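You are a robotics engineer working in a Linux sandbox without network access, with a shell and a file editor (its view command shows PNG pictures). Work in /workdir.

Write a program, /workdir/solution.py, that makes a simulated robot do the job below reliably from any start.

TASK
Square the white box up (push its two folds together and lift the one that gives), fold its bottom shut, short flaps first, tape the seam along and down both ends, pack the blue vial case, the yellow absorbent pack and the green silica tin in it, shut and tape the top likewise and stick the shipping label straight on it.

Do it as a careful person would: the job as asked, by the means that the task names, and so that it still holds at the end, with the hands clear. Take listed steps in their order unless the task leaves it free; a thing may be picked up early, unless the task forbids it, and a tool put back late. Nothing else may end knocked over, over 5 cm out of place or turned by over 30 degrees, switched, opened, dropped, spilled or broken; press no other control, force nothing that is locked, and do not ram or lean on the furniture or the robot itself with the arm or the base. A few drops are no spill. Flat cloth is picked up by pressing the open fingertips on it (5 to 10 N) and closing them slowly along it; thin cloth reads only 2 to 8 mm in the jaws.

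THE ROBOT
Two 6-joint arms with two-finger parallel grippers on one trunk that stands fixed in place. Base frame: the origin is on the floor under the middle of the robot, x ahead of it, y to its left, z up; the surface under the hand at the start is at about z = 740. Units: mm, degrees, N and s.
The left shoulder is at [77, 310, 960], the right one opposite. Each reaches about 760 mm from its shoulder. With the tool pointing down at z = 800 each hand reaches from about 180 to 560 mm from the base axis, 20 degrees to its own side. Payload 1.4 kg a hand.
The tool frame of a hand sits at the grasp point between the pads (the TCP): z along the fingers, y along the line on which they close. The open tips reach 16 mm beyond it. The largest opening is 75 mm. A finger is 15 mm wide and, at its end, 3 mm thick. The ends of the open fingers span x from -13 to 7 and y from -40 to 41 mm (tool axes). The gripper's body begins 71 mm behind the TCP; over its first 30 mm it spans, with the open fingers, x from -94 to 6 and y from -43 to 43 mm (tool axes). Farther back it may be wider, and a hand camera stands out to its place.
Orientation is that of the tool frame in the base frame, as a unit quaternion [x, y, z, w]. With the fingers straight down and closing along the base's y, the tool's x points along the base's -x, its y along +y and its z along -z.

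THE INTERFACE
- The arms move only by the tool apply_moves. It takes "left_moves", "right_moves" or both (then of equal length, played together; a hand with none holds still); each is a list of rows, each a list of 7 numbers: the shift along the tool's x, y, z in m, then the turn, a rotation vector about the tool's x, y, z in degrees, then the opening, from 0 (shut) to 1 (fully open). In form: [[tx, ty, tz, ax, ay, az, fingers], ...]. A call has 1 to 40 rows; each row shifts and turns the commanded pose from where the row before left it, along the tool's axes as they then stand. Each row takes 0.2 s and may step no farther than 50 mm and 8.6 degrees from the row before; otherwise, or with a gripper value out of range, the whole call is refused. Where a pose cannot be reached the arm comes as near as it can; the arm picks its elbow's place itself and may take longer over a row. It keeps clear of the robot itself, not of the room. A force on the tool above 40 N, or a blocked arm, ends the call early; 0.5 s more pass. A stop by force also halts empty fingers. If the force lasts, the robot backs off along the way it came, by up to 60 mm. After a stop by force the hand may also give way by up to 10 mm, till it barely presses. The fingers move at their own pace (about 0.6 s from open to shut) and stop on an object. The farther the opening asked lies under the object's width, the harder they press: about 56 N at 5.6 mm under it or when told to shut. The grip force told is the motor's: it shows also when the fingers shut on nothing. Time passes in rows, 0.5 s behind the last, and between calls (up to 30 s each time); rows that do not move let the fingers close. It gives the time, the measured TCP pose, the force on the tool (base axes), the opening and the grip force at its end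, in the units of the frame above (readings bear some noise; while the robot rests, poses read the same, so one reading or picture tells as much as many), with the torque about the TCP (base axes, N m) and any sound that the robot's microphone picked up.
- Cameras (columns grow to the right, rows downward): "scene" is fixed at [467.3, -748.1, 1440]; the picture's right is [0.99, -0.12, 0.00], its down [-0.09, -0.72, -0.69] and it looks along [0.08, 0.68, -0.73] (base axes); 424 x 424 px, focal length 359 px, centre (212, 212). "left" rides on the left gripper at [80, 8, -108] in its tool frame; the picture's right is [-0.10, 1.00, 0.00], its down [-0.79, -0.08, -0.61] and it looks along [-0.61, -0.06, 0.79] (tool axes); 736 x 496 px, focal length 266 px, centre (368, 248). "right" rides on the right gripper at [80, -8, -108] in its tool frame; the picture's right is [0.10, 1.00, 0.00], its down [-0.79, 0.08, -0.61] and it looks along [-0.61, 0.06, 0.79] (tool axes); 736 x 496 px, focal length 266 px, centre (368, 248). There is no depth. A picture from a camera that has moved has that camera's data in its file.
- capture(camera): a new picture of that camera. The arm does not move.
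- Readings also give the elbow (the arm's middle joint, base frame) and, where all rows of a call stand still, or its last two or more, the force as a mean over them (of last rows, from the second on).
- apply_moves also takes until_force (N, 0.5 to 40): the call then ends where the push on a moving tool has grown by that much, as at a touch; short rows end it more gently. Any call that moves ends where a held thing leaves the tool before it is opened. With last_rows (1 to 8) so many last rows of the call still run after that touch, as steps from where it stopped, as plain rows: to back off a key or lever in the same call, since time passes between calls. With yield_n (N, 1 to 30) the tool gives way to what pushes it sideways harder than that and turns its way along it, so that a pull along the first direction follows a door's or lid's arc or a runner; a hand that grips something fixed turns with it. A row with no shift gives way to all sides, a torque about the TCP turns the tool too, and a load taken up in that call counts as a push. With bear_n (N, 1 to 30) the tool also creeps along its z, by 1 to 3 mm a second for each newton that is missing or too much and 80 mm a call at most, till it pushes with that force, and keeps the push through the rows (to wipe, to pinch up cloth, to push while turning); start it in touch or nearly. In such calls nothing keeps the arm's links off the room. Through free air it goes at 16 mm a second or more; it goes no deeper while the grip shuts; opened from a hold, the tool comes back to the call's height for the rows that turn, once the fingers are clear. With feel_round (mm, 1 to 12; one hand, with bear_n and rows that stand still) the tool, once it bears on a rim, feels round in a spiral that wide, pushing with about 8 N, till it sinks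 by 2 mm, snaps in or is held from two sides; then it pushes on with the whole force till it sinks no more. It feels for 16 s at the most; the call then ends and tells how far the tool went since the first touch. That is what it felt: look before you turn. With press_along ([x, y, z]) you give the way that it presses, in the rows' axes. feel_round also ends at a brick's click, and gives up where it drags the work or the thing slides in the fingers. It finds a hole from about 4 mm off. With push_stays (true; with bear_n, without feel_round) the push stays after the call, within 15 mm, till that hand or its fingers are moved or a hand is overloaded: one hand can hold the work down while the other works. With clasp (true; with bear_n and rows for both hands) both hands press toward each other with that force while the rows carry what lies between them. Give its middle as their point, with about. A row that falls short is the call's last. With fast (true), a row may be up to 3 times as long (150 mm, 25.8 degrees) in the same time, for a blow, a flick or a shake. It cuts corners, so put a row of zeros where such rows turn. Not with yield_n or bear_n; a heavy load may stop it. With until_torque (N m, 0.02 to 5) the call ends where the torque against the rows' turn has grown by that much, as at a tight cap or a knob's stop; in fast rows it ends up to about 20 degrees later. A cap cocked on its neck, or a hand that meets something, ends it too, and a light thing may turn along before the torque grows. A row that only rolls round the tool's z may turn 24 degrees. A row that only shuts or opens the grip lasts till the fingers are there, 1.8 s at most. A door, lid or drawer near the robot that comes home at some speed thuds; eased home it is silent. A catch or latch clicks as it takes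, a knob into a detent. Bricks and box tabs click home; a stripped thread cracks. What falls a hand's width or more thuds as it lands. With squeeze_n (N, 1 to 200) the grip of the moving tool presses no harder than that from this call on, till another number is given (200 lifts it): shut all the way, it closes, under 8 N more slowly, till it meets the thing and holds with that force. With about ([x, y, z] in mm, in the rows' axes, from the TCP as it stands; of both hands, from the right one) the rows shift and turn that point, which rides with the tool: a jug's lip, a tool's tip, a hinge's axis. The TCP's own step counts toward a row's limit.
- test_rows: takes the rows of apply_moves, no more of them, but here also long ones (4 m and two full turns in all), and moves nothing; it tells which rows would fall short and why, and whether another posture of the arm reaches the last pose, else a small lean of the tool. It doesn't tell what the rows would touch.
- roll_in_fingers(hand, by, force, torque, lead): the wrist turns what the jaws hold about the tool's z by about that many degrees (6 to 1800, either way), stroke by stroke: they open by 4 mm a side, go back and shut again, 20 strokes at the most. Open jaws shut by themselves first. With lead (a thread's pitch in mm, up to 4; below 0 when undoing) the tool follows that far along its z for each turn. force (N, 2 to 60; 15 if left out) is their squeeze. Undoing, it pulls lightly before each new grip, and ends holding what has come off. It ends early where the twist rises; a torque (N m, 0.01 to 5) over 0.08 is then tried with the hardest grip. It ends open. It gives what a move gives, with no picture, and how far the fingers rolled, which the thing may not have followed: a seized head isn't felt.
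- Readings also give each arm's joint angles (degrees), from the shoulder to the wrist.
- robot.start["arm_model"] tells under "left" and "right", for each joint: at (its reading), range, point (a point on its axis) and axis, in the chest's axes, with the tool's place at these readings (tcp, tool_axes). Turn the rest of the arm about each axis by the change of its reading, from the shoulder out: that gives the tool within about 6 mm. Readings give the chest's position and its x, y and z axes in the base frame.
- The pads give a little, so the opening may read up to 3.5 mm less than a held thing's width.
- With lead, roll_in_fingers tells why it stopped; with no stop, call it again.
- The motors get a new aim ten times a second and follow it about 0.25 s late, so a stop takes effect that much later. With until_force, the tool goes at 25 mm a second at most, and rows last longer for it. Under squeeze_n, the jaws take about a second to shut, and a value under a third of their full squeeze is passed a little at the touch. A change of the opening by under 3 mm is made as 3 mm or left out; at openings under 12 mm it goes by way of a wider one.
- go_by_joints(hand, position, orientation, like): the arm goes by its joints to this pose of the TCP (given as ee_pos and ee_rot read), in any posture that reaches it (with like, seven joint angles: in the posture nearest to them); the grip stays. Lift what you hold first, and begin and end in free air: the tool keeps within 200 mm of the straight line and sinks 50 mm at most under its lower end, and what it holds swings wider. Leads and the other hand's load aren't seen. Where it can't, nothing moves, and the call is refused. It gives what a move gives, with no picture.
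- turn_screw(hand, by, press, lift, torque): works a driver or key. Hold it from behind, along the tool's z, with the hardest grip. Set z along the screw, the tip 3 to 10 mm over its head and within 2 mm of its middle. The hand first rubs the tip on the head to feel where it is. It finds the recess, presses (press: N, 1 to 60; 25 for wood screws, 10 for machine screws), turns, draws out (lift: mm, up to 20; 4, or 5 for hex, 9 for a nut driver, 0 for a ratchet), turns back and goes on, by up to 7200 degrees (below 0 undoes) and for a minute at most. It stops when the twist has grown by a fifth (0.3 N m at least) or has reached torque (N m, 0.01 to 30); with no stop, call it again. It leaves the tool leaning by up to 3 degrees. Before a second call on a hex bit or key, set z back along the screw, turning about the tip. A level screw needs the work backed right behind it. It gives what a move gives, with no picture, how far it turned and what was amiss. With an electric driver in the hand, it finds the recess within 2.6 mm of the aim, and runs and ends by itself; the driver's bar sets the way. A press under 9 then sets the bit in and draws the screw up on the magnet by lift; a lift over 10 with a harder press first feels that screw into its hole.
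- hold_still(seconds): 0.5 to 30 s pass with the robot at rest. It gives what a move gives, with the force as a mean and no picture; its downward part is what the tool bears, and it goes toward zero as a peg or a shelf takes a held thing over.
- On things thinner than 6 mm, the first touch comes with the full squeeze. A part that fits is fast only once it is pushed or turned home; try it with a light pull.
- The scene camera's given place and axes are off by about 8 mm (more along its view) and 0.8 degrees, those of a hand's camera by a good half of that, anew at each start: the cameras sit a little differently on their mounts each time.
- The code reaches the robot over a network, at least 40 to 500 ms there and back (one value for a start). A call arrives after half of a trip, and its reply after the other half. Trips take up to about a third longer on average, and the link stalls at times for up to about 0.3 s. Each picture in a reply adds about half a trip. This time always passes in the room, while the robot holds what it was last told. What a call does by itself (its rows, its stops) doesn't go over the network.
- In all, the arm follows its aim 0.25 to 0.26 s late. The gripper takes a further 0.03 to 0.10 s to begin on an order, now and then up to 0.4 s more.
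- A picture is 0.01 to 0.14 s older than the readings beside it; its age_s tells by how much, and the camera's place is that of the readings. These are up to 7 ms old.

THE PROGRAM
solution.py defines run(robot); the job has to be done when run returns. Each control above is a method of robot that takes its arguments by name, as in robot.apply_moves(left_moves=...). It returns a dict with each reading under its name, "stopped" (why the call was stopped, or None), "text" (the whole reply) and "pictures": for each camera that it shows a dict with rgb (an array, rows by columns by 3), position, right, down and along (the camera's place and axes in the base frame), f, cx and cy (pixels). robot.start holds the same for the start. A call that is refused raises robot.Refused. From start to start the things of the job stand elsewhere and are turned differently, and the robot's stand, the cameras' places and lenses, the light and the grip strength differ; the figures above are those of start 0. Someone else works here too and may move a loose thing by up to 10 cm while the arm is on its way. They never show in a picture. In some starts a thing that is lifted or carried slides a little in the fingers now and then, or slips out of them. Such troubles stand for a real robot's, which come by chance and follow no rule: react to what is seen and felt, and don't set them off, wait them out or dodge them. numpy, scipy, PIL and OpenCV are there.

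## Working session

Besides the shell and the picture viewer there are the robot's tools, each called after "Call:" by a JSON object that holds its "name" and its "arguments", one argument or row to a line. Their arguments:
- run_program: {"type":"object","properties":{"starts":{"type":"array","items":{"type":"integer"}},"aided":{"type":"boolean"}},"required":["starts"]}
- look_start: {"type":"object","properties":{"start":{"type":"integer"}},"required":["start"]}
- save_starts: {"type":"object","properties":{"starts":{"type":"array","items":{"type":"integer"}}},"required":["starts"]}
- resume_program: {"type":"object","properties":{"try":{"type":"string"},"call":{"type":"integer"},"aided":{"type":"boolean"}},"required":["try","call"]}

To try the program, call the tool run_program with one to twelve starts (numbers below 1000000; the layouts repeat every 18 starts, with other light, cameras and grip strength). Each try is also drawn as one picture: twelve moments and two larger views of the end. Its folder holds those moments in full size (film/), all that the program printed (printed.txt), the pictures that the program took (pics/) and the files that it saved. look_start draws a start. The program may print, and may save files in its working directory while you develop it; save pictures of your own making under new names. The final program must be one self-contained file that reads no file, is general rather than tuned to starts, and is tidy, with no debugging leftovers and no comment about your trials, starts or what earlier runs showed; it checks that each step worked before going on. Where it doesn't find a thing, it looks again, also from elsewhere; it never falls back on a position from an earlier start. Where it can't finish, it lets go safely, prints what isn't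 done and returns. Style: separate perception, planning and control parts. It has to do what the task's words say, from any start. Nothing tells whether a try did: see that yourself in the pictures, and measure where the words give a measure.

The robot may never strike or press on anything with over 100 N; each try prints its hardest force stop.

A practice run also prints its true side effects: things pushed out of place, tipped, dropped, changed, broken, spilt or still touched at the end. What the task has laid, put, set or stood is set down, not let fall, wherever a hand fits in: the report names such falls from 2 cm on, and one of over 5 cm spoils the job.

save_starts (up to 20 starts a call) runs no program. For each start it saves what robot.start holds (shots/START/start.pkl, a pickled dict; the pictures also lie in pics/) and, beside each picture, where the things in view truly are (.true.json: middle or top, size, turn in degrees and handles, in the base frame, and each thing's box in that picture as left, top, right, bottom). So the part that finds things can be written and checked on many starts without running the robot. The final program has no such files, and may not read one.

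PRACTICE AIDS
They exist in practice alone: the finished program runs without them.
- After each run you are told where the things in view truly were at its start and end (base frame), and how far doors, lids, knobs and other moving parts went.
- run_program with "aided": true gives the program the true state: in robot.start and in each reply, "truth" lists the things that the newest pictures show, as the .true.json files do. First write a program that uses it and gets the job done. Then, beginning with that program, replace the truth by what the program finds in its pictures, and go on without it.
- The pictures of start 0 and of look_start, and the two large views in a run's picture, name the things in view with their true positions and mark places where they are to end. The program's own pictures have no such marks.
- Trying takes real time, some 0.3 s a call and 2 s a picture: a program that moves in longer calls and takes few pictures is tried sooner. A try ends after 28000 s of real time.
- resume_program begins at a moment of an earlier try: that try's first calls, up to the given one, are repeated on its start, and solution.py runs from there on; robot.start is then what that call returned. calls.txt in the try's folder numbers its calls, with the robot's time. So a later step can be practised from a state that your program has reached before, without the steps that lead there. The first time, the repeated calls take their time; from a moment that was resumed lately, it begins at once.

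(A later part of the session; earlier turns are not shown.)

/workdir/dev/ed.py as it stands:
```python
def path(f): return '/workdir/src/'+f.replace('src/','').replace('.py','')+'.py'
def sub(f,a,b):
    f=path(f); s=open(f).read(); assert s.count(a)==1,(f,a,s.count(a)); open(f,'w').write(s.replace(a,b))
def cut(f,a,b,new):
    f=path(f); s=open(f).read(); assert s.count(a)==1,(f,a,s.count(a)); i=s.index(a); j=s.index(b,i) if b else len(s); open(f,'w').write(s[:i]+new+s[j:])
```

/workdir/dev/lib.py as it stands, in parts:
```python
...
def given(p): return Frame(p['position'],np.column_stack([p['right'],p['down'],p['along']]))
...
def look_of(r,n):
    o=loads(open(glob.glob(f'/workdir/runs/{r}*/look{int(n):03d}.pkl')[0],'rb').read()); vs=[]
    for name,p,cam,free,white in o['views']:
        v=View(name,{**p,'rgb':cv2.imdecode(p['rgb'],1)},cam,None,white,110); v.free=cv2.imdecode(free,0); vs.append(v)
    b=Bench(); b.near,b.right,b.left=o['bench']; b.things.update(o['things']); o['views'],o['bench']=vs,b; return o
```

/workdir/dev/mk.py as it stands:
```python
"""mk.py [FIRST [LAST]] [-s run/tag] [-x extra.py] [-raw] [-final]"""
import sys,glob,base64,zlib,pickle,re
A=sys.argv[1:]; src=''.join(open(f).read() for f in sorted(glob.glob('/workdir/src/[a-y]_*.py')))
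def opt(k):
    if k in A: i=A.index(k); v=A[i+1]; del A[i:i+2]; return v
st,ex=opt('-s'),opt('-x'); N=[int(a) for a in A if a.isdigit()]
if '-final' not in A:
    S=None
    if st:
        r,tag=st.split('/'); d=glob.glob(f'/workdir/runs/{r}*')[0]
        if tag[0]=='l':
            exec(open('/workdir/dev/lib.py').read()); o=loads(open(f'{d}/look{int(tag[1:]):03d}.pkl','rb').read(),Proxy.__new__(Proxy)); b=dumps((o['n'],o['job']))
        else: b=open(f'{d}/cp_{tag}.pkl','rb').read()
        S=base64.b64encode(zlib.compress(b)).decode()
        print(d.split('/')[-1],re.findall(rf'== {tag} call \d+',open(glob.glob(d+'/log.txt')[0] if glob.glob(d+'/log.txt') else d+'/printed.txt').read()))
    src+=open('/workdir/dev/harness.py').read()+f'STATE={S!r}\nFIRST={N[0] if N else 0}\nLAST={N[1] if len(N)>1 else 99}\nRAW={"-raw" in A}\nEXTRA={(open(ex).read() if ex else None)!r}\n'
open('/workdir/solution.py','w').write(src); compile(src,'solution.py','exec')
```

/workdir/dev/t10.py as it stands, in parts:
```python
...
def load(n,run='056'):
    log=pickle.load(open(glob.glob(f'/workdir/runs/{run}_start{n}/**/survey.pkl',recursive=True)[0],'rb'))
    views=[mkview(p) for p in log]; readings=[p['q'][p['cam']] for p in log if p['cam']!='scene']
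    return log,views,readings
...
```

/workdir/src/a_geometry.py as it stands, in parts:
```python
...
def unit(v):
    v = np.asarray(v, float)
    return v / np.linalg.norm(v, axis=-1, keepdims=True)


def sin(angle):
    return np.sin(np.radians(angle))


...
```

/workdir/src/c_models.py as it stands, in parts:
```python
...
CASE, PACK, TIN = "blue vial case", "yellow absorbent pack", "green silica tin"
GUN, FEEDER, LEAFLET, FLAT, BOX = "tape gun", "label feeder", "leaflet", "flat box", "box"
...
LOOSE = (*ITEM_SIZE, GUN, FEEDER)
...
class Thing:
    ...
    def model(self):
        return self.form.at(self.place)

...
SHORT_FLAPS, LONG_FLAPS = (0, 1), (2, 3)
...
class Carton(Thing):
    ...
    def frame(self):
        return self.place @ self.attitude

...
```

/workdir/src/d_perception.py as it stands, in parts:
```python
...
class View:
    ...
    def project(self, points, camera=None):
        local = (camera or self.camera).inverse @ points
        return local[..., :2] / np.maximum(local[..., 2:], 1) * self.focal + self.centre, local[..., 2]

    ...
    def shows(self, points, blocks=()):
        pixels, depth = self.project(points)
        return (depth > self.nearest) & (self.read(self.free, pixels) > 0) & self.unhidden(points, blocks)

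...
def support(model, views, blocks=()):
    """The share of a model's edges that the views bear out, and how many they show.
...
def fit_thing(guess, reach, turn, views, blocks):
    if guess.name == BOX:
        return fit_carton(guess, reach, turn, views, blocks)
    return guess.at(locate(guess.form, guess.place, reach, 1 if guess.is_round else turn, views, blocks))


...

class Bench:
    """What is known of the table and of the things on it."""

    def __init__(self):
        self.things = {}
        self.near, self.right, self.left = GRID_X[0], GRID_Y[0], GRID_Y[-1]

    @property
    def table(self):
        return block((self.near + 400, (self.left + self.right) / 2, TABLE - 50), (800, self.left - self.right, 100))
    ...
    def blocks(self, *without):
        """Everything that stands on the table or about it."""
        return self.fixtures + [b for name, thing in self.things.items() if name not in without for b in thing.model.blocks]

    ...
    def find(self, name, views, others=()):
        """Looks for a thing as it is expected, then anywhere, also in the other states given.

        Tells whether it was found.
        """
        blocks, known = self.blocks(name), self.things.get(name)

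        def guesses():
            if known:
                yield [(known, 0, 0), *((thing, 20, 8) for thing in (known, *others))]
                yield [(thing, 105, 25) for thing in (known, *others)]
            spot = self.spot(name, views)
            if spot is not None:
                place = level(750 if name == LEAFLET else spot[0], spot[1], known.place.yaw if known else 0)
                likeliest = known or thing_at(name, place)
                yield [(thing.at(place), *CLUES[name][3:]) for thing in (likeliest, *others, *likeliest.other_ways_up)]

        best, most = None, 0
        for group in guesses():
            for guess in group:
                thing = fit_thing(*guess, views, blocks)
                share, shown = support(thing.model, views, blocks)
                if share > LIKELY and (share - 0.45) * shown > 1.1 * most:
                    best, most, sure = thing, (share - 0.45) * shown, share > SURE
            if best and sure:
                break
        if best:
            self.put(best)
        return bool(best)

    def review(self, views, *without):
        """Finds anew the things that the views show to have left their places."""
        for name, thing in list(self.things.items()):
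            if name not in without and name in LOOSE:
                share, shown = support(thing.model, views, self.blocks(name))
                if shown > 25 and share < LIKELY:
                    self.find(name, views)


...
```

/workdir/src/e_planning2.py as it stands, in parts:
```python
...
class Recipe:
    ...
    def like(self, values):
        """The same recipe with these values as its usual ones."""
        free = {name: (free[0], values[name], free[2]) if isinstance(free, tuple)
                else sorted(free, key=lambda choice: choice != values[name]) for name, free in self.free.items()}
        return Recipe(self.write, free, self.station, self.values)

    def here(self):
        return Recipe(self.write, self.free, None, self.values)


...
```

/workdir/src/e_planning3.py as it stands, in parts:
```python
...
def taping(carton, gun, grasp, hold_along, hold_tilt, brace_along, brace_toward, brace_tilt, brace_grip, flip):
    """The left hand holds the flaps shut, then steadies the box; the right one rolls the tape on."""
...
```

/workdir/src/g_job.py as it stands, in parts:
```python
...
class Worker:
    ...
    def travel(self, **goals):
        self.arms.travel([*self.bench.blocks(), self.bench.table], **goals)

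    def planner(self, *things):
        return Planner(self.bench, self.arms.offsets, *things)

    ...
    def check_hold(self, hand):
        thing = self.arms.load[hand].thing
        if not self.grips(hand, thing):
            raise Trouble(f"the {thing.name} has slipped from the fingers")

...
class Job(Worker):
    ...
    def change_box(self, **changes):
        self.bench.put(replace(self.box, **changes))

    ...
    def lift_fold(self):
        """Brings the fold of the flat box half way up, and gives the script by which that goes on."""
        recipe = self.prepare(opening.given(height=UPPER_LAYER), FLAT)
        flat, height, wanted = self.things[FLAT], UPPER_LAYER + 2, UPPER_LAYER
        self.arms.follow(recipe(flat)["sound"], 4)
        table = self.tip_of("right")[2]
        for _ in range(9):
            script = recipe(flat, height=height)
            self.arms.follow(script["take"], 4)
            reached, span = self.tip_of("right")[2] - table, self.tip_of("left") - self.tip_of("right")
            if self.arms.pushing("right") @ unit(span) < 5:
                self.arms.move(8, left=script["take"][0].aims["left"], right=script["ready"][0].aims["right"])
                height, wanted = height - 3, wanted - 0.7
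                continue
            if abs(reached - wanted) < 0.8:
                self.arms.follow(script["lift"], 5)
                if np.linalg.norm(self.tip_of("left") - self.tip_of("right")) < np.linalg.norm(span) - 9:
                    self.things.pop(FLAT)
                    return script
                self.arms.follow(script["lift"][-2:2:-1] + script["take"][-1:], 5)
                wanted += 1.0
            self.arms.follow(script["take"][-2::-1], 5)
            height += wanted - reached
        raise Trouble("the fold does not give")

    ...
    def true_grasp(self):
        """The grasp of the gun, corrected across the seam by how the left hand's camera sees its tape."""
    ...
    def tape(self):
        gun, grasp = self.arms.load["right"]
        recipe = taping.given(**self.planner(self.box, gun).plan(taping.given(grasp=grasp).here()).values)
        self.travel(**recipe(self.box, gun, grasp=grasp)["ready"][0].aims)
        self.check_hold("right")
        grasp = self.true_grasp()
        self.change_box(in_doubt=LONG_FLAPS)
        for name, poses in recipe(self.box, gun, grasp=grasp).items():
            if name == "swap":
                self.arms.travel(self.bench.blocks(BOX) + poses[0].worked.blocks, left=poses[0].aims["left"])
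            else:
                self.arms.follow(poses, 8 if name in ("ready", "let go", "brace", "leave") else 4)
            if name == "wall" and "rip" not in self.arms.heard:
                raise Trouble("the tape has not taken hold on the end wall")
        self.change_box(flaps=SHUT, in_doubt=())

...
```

View /workdir/v/a.png

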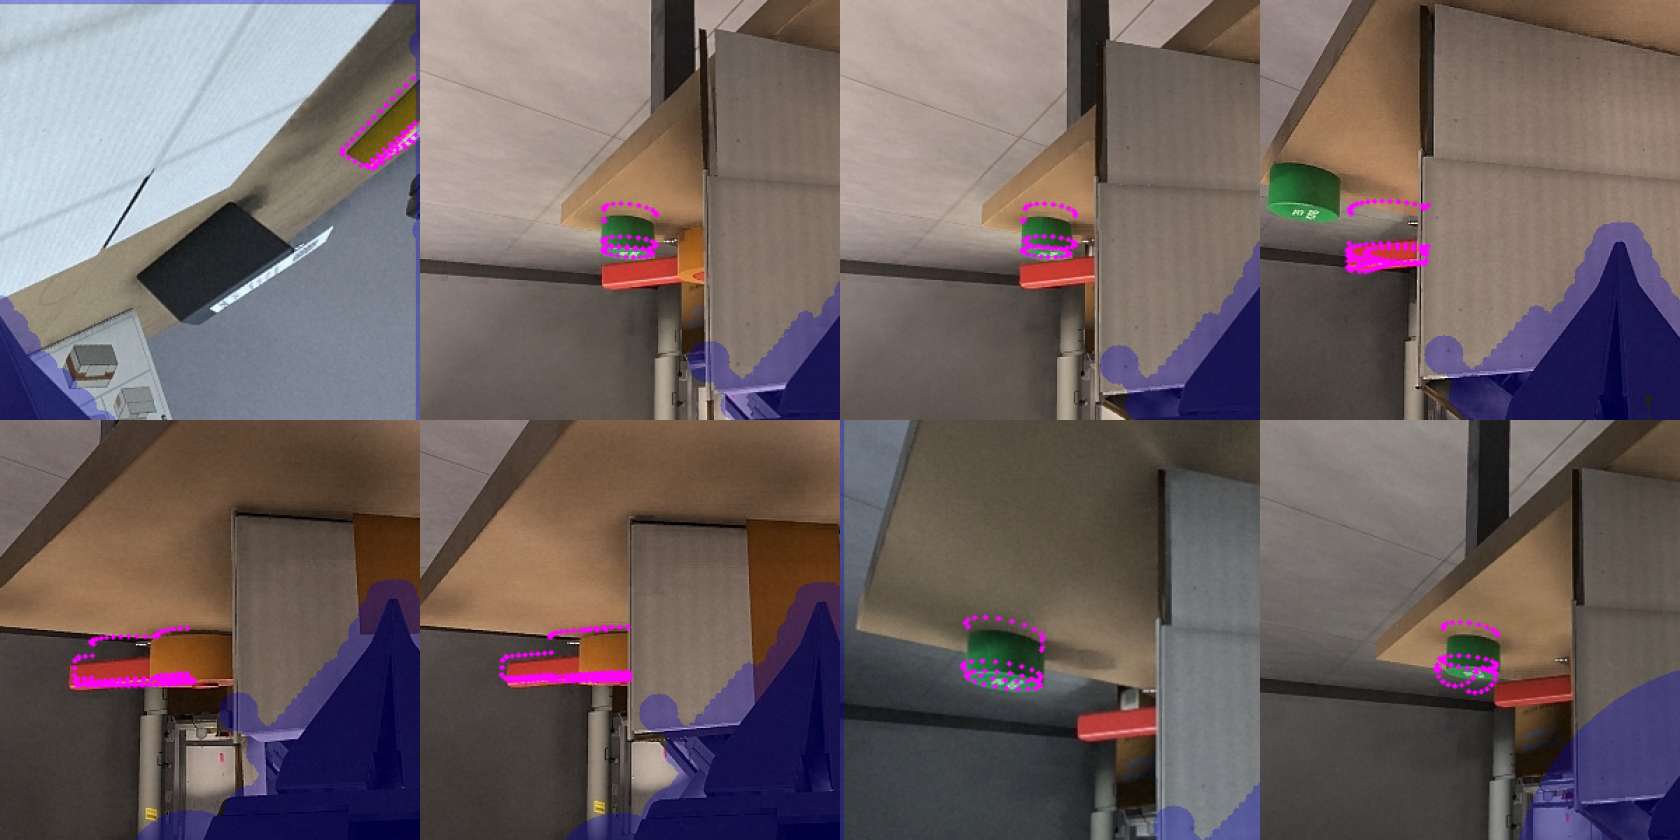

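```bash
cd /workdir && export OMP_NUM_THREADS=1; cat dev/tapes.py; cat dev/ends.py; python dev/tapes.py 096 | head -40; ls runs/096_start14*/ | grep -v look | head -30
```

```text
import re,glob,sys,numpy as np
for d in sorted(sum((glob.glob(f'/workdir/runs/{a}*') for a in sys.argv[1:]),[])):
    try: M=[l for l in open(d+'/moves.txt')]; L=open(d+'/log.txt').read()
    except: continue
    H={int(n):h for n,h in re.findall(r'\[(\d+)\] heard (.*?) stopped',L)}
    T=[l for l in M if l.split()[1]=='tape']
    def v(s): return np.array([float(x) for x in s.split()])
    def parse(l):
        m=re.search(r'\| r at \[(.*?)\] off \[(.*?)\] (\d+)d ask \[(.*?)\] push \[(.*?)\]',l); return m and (int(l.split()[0]),int(l.split()[2][:-1]),v(m[1]),v(m[2]),v(m[4]),v(m[5]))
    for i,l in enumerate(T):
        p=parse(l)
        if p and np.linalg.norm(p[4][:2])>3 and i+1<len(T) and parse(T[i+1]) and parse(T[i+1])[4][2]<-3:
            X=p[4]/np.linalg.norm(p[4]); Y=np.cross([0,0,1],X); o=f'{d[-10:]} {p[0]} z{p[2][2]:.0f} '; last=p[0]-1
            for l2 in T[i:i+6]:
                q=parse(l2)
                if not q or q[0]-last>5: break
                o+=f"| {q[3]@X:.0f},{q[3]@Y:.0f},{q[3][2]:.0f} "+'/'.join(H.get(n,'').replace('rip','r').replace('snap','S').replace(', ','') for n in range(last+1,q[0]+1))+' '; last=q[0]
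            print(o)
"""ends.py RUN.. : rectified end walls and top from the looks after the top is taped"""
exec(open('/workdir/dev/lib.py').read())
ims=[]
for r in sys.argv[1:]:
    d=glob.glob(f'/workdir/runs/{r}*')[0]; best={}
    fs=sorted(glob.glob(d+'/look*.pkl'))
    for f in fs[-14:]:
        n=int(f[-7:-4]); o=look_of(r,n); B=o['things'].get(BOX)
        if not B or not B.bottom_shut or B.tip!=0 or min(B.flaps)<90: continue
        T=B.top
        faces={'a':[[-116,-78,0],[-116,78,0],[-116,78,-103],[-116,-78,-103]],'b':[[116,78,0],[116,-78,0],[116,-78,-103],[116,78,-103]],'t':[[-116,78,0],[116,78,0],[116,-78,0],[-116,-78,0]]}
        for k,c in faces.items():
            c=T@np.array(c,float); g=np.array([c[0]+(c[1]-c[0])*a+(c[3]-c[0])*b for a in (.3,.5,.7) for b in (.1,.3,.5,.7,.9)]); nrm=g.mean(0)-B.frame.p
            for v in o['views']:
                if (v.camera.p-c[0])@nrm>0 and v.shows(g,o['bench'].blocks(BOX)).mean()>0.7 and v.project(c)[1].min()>50:
                    a=cv2.contourArea(v.project(c)[0].astype(np.float32))*(1+(k=='t')*10*(f==fs[-1]))
                    if a>best.get(k,(0,))[0]: best[k]=(a,v,c,n)
    for k in 'ab':
        if k not in best: ims.append(np.zeros((170,250,3),np.uint8)); continue
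        a,v,c,n=best[k]; H=cv2.getPerspectiveTransform(v.project(c)[0].astype(np.float32),np.float32([[10,10],[240,10],[240,160],[10,160]]))
        im=cv2.warpPerspective(v.rgb[:,:,::-1].copy(),H,(250,170),flags=cv2.INTER_CUBIC); cv2.putText(im,f'{r[-8:]} {k} {n}{v.name[0]}',(4,14),0,0.45,(0,255,255),1); ims.append(im)
montage(ims,6)
96_start10 350 z905 | 10,-2,-1 r | -7,-3,1 rr/rr | -6,-3,1 r 
96_start10 673 z832 | 4,1,-0 rSr | -10,-4,3 rr/rr | -10,-4,3  
96_start11 237 z905 | 4,-0,-4 r | -12,-8,3 rrr/r | -11,-8,3 r 
96_start11 527 z832 | 2,2,-4 rSr | -7,-3,1 rrr/rr | -7,-3,2  
96_start12 219 z905 | 5,2,6 r | -6,-2,4 rrr/rr | -5,-2,4  
96_start12 635 z832 | 3,1,-4 rSr | -11,-7,2 rrr/r | -10,-7,2  
96_start13 265 z905 | 4,-1,2 rr | -8,-2,0 r/rr | -7,-3,0  
96_start13 590 z832 | 3,-1,-2 rSrr | -7,-2,-1 r/rr | -6,-2,-1  
96_start14 234 z905 | 2,0,-1 rr | -3,1,1 rrr/rr | -2,1,2  
96_start14 507 z832 | 3,2,-3 rSr | -8,-4,3 rrrr/rr | -7,-4,3  
96_start15 232 z905 | 3,1,3 r | -8,-4,2 rrrr/rr | -7,-5,3  
96_start15 489 z832 | 2,2,-4 rSr | -15,-9,2 rr/rr | -15,-9,2  
096_start8 197 z905 | 3,2,1 r | -12,-4,3 rrrr/r | -12,-5,4  
096_start8 775 z832 | 1,1,-0 rSrr | -7,-1,2 rr/rr | -6,-1,2  
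calls.txt
cp_0.pkl
cp_1.pkl
cp_10.pkl
cp_11.pkl
cp_12.pkl
cp_2.pkl
cp_3.pkl
cp_4.pkl
cp_5.pkl
cp_6.pkl
cp_7.pkl
cp_8.pkl
cp_9.pkl
cp_99.pkl
film
film.png
log.txt
moves.txt
pics
printed.txt
solution.py
```

```bash
cd /workdir && export OMP_NUM_THREADS=1; python dev/ends.py 096_start8 096_start10 096_start11 096_start13 096_start14 096_start15; cat runs/096_start14*/printed.txt | tail -30 | cut -c1-600
```

```text
[335]  FAIL packing (394,-20,125) feeder/0@take2=10
[587] END cpu 285
```

View /workdir/v/a.png

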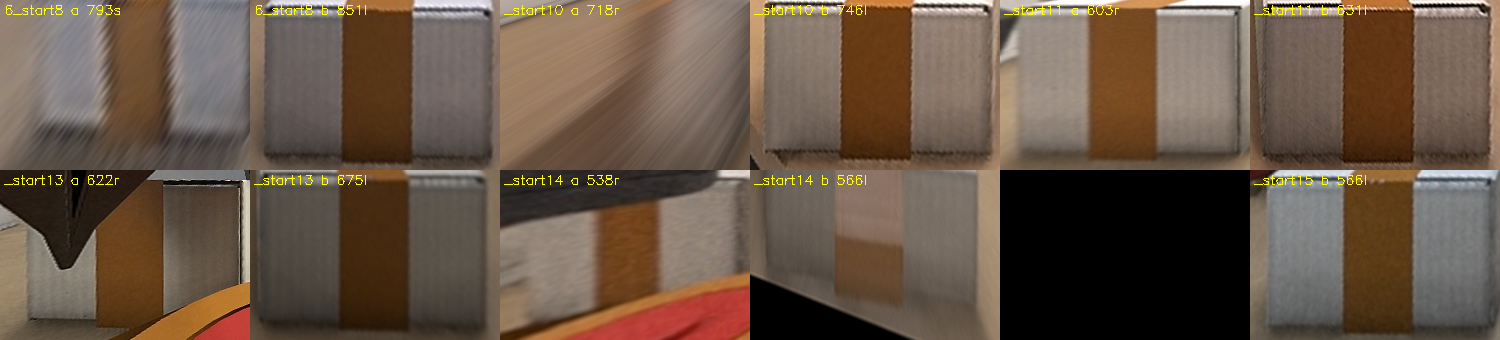

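```bash
cd /workdir && export OMP_NUM_THREADS=1; cat > dev/t.py <<'E'
import sys; sys.path.insert(0,'dev')
from lib import *
best=(0,)
for r in ('096_start14','096_start11','096_start15'):
  for f in sorted(glob.glob(f'runs/{r}*/look*.pkl')):
    o=look_of(r,int(f[-7:-4])); L=o['things'].get(LEAFLET)
    if not L: continue
    b=L.model.blocks[0]; c=b.frame@(np.array([[1,1,0],[1,-1,0],[-1,-1,0],[-1,1,0]])*b.half)
    for v in o['views']:
        s=v.shows(L.model.skin,o['bench'].blocks(LEAFLET)).mean()
        if s>0.9 and v.project(c)[1].min()>50:
            a=cv2.contourArea(v.project(c)[0].astype(np.float32))*s
            if a>best[0]: best=(a,v,c,r,f)
a,v,c,r,f=best; print(a,f,v.name)
H=cv2.getPerspectiveTransform(v.project(c)[0].astype(np.float32),np.float32([[20,20],[1260,20],[1260,890],[20,890]]))
cv2.imwrite('v/a.png',cv2.warpPerspective(v.rgb[:,:,::-1].copy(),H,(1280,910),flags=cv2.INTER_CUBIC))
E
python dev/t.py
```

```text
72710.6842522607 runs/096_start14/look272.pkl left
```

View /workdir/v/a.png

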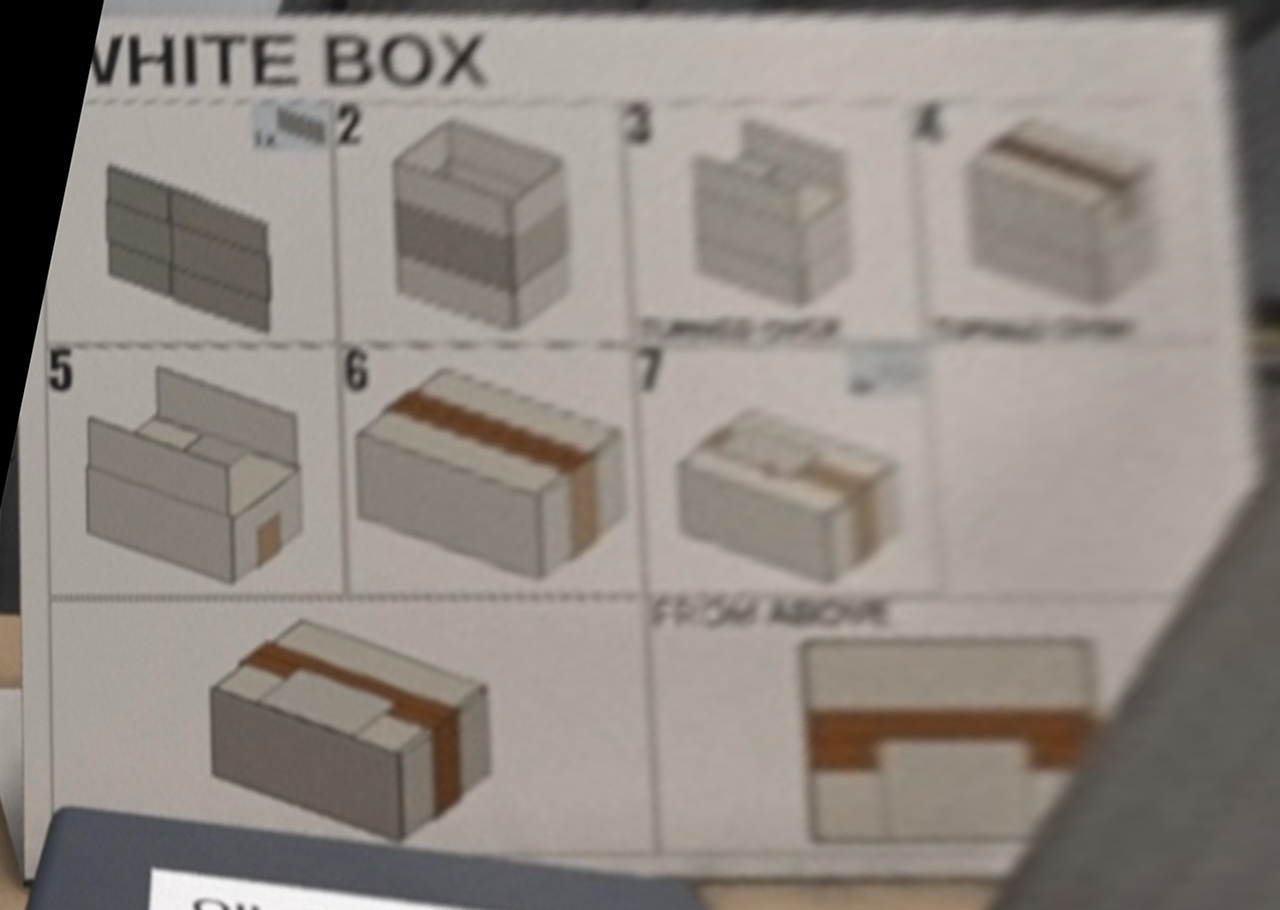

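```bash
cd /workdir && export OMP_NUM_THREADS=1; cat > dev/t.py <<'E'
from ed import *
sub('src/d_perception.py','''class Bench:
''','''def telling(views, thing):
    """The views that fix a thing's place. For a low thing, one along the table does not."""
    return [view for view in views if thing.name not in LOOSE or unit(view.camera.p - thing.place.p)[2] > sin(24)]


class Bench:
''')
sub('src/d_perception.py','''            for guess in group:
                thing = fit_thing(*guess, views, blocks)
                share, shown = support(thing.model, views, blocks)
''','''            for guess, reach, turn in group:
                if not telling(views, guess):
                    continue
                thing = fit_thing(guess, reach, turn, telling(views, guess), blocks)
                share, shown = support(thing.model, telling(views, thing), blocks)
''')
sub('src/d_perception.py','support(thing.model, views, self.blocks(name))','support(thing.model, telling(views, thing), self.blocks(name))')
sub('src/g_job.py','''        for _ in range(9):
            script = recipe(flat''','''        for _ in range(14):
            script = recipe(flat''')
sub('src/g_job.py','if abs(reached - wanted) < 0.8:','if -1.3 < reached - wanted < 0.8:')
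cut('src/g_job.py','''        gun, grasp = self.arms.load["right"]
        recipe = taping''','''            if name == "swap"''','''        gun, grasp = self.arms.load["right"]
        plan = self.planner(self.box, gun).plan(taping.given(grasp=grasp).here())
        self.travel(**plan.script["ready"][0].aims)
        self.check_hold("right")
        recipe = taping.given(grasp=self.true_grasp()).like(plan.values).here()
        script = self.planner(self.box, gun).plan(recipe).script
        self.change_box(in_doubt=LONG_FLAPS)
        for name, poses in script.items():
''')
E
PYTHONPATH=dev python dev/t.py; cat > dev/t.py <<'E'
import sys; sys.path.insert(0,'dev')
from lib import *
for r,n,name in (('090_start3',63,PACK),('096_start10',199,TIN),('096_start10',288,TIN),('096_start11',190,GUN),('096_start11',450,GUN),('096_start11',558,GUN),('096_start15',181,TIN),('096_start16',383,TIN)):
    o=look_of(r,n); t=o['things'][name]; print(r,n,[int(np.degrees(np.arcsin(unit(v.camera.p-t.place.p)[2]))) for v in o['views']])
E
python dev/t.py; cat dev/dry.py | head -60; cat dev/drystubs.py
```

```text
090_start3 63 [26, 11, 45]
096_start10 199 [19, 61, 75]
096_start10 288 [19, 62, 75]
096_start11 190 [19, 74, 71]
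096_start11 450 [11, 66, 71]
096_start11 558 [10, 66, 71]
096_start15 181 [21, 44, 85]
096_start16 383 [19, 52, 65]
"""whole job on a perfect follower, from the true layouts: dry.py N... [-f FIRST]"""
exec(open('/workdir/dev/lib.py').read())
sys.path.insert(0,'/workdir/dev'); import fake,os
os.chdir('/tmp')
def load_bench(b,n):
    if n[0]=='r':
        o=loads(open(glob.glob(f'/workdir/runs/{n[1:]}*/cp_1.pkl')[0],'rb').read())[1].bench; b.near,b.right,b.left=o.near,o.right,o.left; b.things.update(o.things); print(b.near,b.right,b.left,[show(t) for t in b.things.values()]); return
    b.near,b.right,b.left,T=pickle.load(open(f'/workdir/dev/bench{n}.pkl','rb'))
    for k,v in T.items(): b.put(thing_at(k,level(*v)))
WHY_SHIFT=True; instrument(); start=pickle.load(open('/workdir/shots/4/start.pkl','rb'))
Worker.glance=lambda s,name,*a,**k: name in s.things
Eyes.look=lambda s,*a,**k: []
snap=lambda *a:0
pick=Worker.pick_up
def pick2(s,name,hand,*a,**k):
    R_.robot.floor[hand]=HOLDING[name].width; pick(s,name,hand,*a,**k)
Worker.pick_up=pick2
grip=Arms.grip
def grip2(s,squeeze=None,**g):
    for h,v in g.items():
        if v>0.05: R_.robot.floor[h]=0
    grip(s,squeeze,**g)
Arms.grip=grip2
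if os.path.exists('/workdir/dev/drystubs.py'): exec(open('/workdir/dev/drystubs.py').read())
for n in sys.argv[1:]:
    R_=Proxy(fake.make(globals(),start)); JOB=job=Job(R_); load_bench(job.bench,n); print('START',n,flush=True); t0=time.time()
    job.arms.travel(TRUNK,**postured(SURVEY[-1],HANDS))
    try:
        for k,(what,step) in list(enumerate(job.steps()))[1:]:
            print('==',k,what,R_.n,round(R_.clock),flush=True); loads(dumps((R_.n,JOB))); step()
        print('DONE',n,R_.n,round(R_.clock),round(time.time()-t0))
    except Exception: print('BROKE',n,traceback.format_exc()[-300:])
rf=Route.find
def rf2(s,*a,**k):
    t=time.process_time()
    try: w=rf(s,*a,**k)
    except Trouble: print('   ROUTE FAIL',s.hand,s.ends,s.margin); raise
    if time.process_time()-t>3: print(f'   route {s.hand} {time.process_time()-t:.0f}s',len(w),s.ends)
    return w
Route.find=rf2
Bench.find=lambda s,name,*a: name in s.things
fit_across=lambda *a:3
share_coloured=lambda p,c,*a:0 if c=='pale' or len(p)==len(UNDER_LABEL) else 1
def lf(s):
    recipe=s.prepare(opening.given(height=UPPER_LAYER),FLAT); sc=recipe(s.things[FLAT]); s.arms.follow(sc['sound']+sc['take']+sc['lift'],4); s.things.pop(FLAT); return sc
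Job.lift_fold=lf
slide_in_jaws=lambda *a:0
_pl=Arms._play
def _pl2(s,*a): _pl(s,*a); s.heard='rip'
Arms._play=_pl2
```

```bash
cd /workdir && export OMP_NUM_THREADS=1; (python dev/dry.py 14 r096_start16 r096_start12 > v/d1.txt 2>&1 &  python dev/dry.py 4 r096_start8 r091_start5 > v/d2.txt 2>&1; wait); grep -hE "START|DONE|BROKE|FAIL|ROUTE|route|taping|_long|w[5-9]\.|w[0-9][0-9]|Error|Trouble" v/d1.txt v/d2.txt | cut -c1-150
```

```text
START 14
 standing_up ->(534,-170,101) w5.0 25s [' tin'] fing1@take2=4 marg2@ready0=5 fing2@take2=4
 taping ->(490,-170,137) w0.2 4s  
 taping  w0.2 0s  
 folding_long  w0.2 0s  
 taping  w1.3 2s  
 taping  w1.3 2s  
 taping  w0.9 1s  
 FAIL packing (396,-20,125) feeder/0@take2=10
 taping ->(496,-178,138) w3.6 5s  xtures/0@finish24=4
 taping  w3.6 0s  xtures/0@finish24=4
 folding_long  w0.3 0s  
 taping  w3.6 1s  xtures/0@finish24=4
 taping  w3.6 1s  xtures/0@finish24=4
 taping  w3.6 0s  xtures/0@finish24=4
DONE 14 283 920 140
START r096_start16
 taping ->(490,-170,137) w0.2 4s  
 taping  w0.2 0s  
 folding_long  w0.2 0s  
 taping  w1.3 2s  
 taping  w1.3 2s  
 taping  w0.9 0s  
 taping ->(496,-178,138) w3.6 4s  xtures/0@finish24=4
 taping  w3.6 0s  xtures/0@finish24=4
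 folding_long  w0.3 0s  
 taping  w3.6 1s  xtures/0@finish24=4
 taping  w3.6 1s  xtures/0@finish24=4
 taping  w3.6 0s  xtures/0@finish24=4
DONE r096_start16 276 902 71
START r096_start12
 taping ->(490,-170,137) w0.2 5s  
 taping  w0.2 0s  
 folding_long  w0.2 0s  
 taping  w1.3 2s  
 taping  w1.3 2s  
 taping  w0.9 1s  
 taping ->(496,-178,138) w3.6 4s  xtures/0@finish24=4
 taping  w3.6 0s  xtures/0@finish24=4
 folding_long  w0.3 0s  
 taping  w3.6 1s  xtures/0@finish24=4
 taping  w3.6 1s  xtures/0@finish24=4
 taping  w3.6 0s  xtures/0@finish24=4
DONE r096_start12 262 873 79
START 4
 taping ->(490,-170,137) w0.2 5s  
 taping  w0.2 0s  
 folding_long  w0.2 0s  
 taping  w1.3 2s  
 taping  w1.3 2s  
 taping  w0.9 0s  
 FAIL packing (365,44,93) marg1@above4=12 body1@ready0=8 edge@ready0=9 feeder/0@take2=4
 taping ->(496,-178,138) w3.6 5s  xtures/0@finish24=4
 taping  w3.6 0s  xtures/0@finish24=4
 folding_long  w0.3 0s  
 taping  w3.6 1s  xtures/0@finish24=4
 taping  w3.6 1s  xtures/0@finish24=4
 taping  w3.6 0s  xtures/0@finish24=4
DONE 4 272 888 105
START r096_start8
 taping ->(490,-170,137) w0.2 4s  
 taping  w0.2 0s  
 folding_long  w0.2 0s  
 taping  w1.3 2s  
 taping  w1.3 2s  
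 taping  w0.9 0s  
 taping ->(496,-178,138) w3.6 4s  xtures/0@finish24=4
 taping  w3.6 0s  xtures/0@finish24=4
 folding_long  w0.3 0s  
 taping  w3.6 1s  xtures/0@finish24=4
 taping  w3.6 1s  xtures/0@finish24=4
 taping  w3.6 0s  xtures/0@finish24=4
DONE r096_start8 262 878 70
START r091_start5
 taping ->(490,-170,137) w0.2 5s  
 taping  w0.2 0s  
 folding_long  w0.2 0s  
 taping  w1.3 2s  
 taping  w1.3 2s  
 taping  w0.9 0s  
 taping ->(496,-178,138) w3.6 5s  xtures/0@finish24=4
 taping  w3.6 0s  xtures/0@finish24=4
 folding_long  w0.3 0s  
 taping  w3.6 1s  xtures/0@finish24=4
 taping  w3.6 1s  xtures/0@finish24=4
 taping  w3.6 0s  xtures/0@finish24=4
DONE r091_start5 266 890 78
```

```bash
cd /workdir && python dev/mk.py
```

```text
(no output)
```

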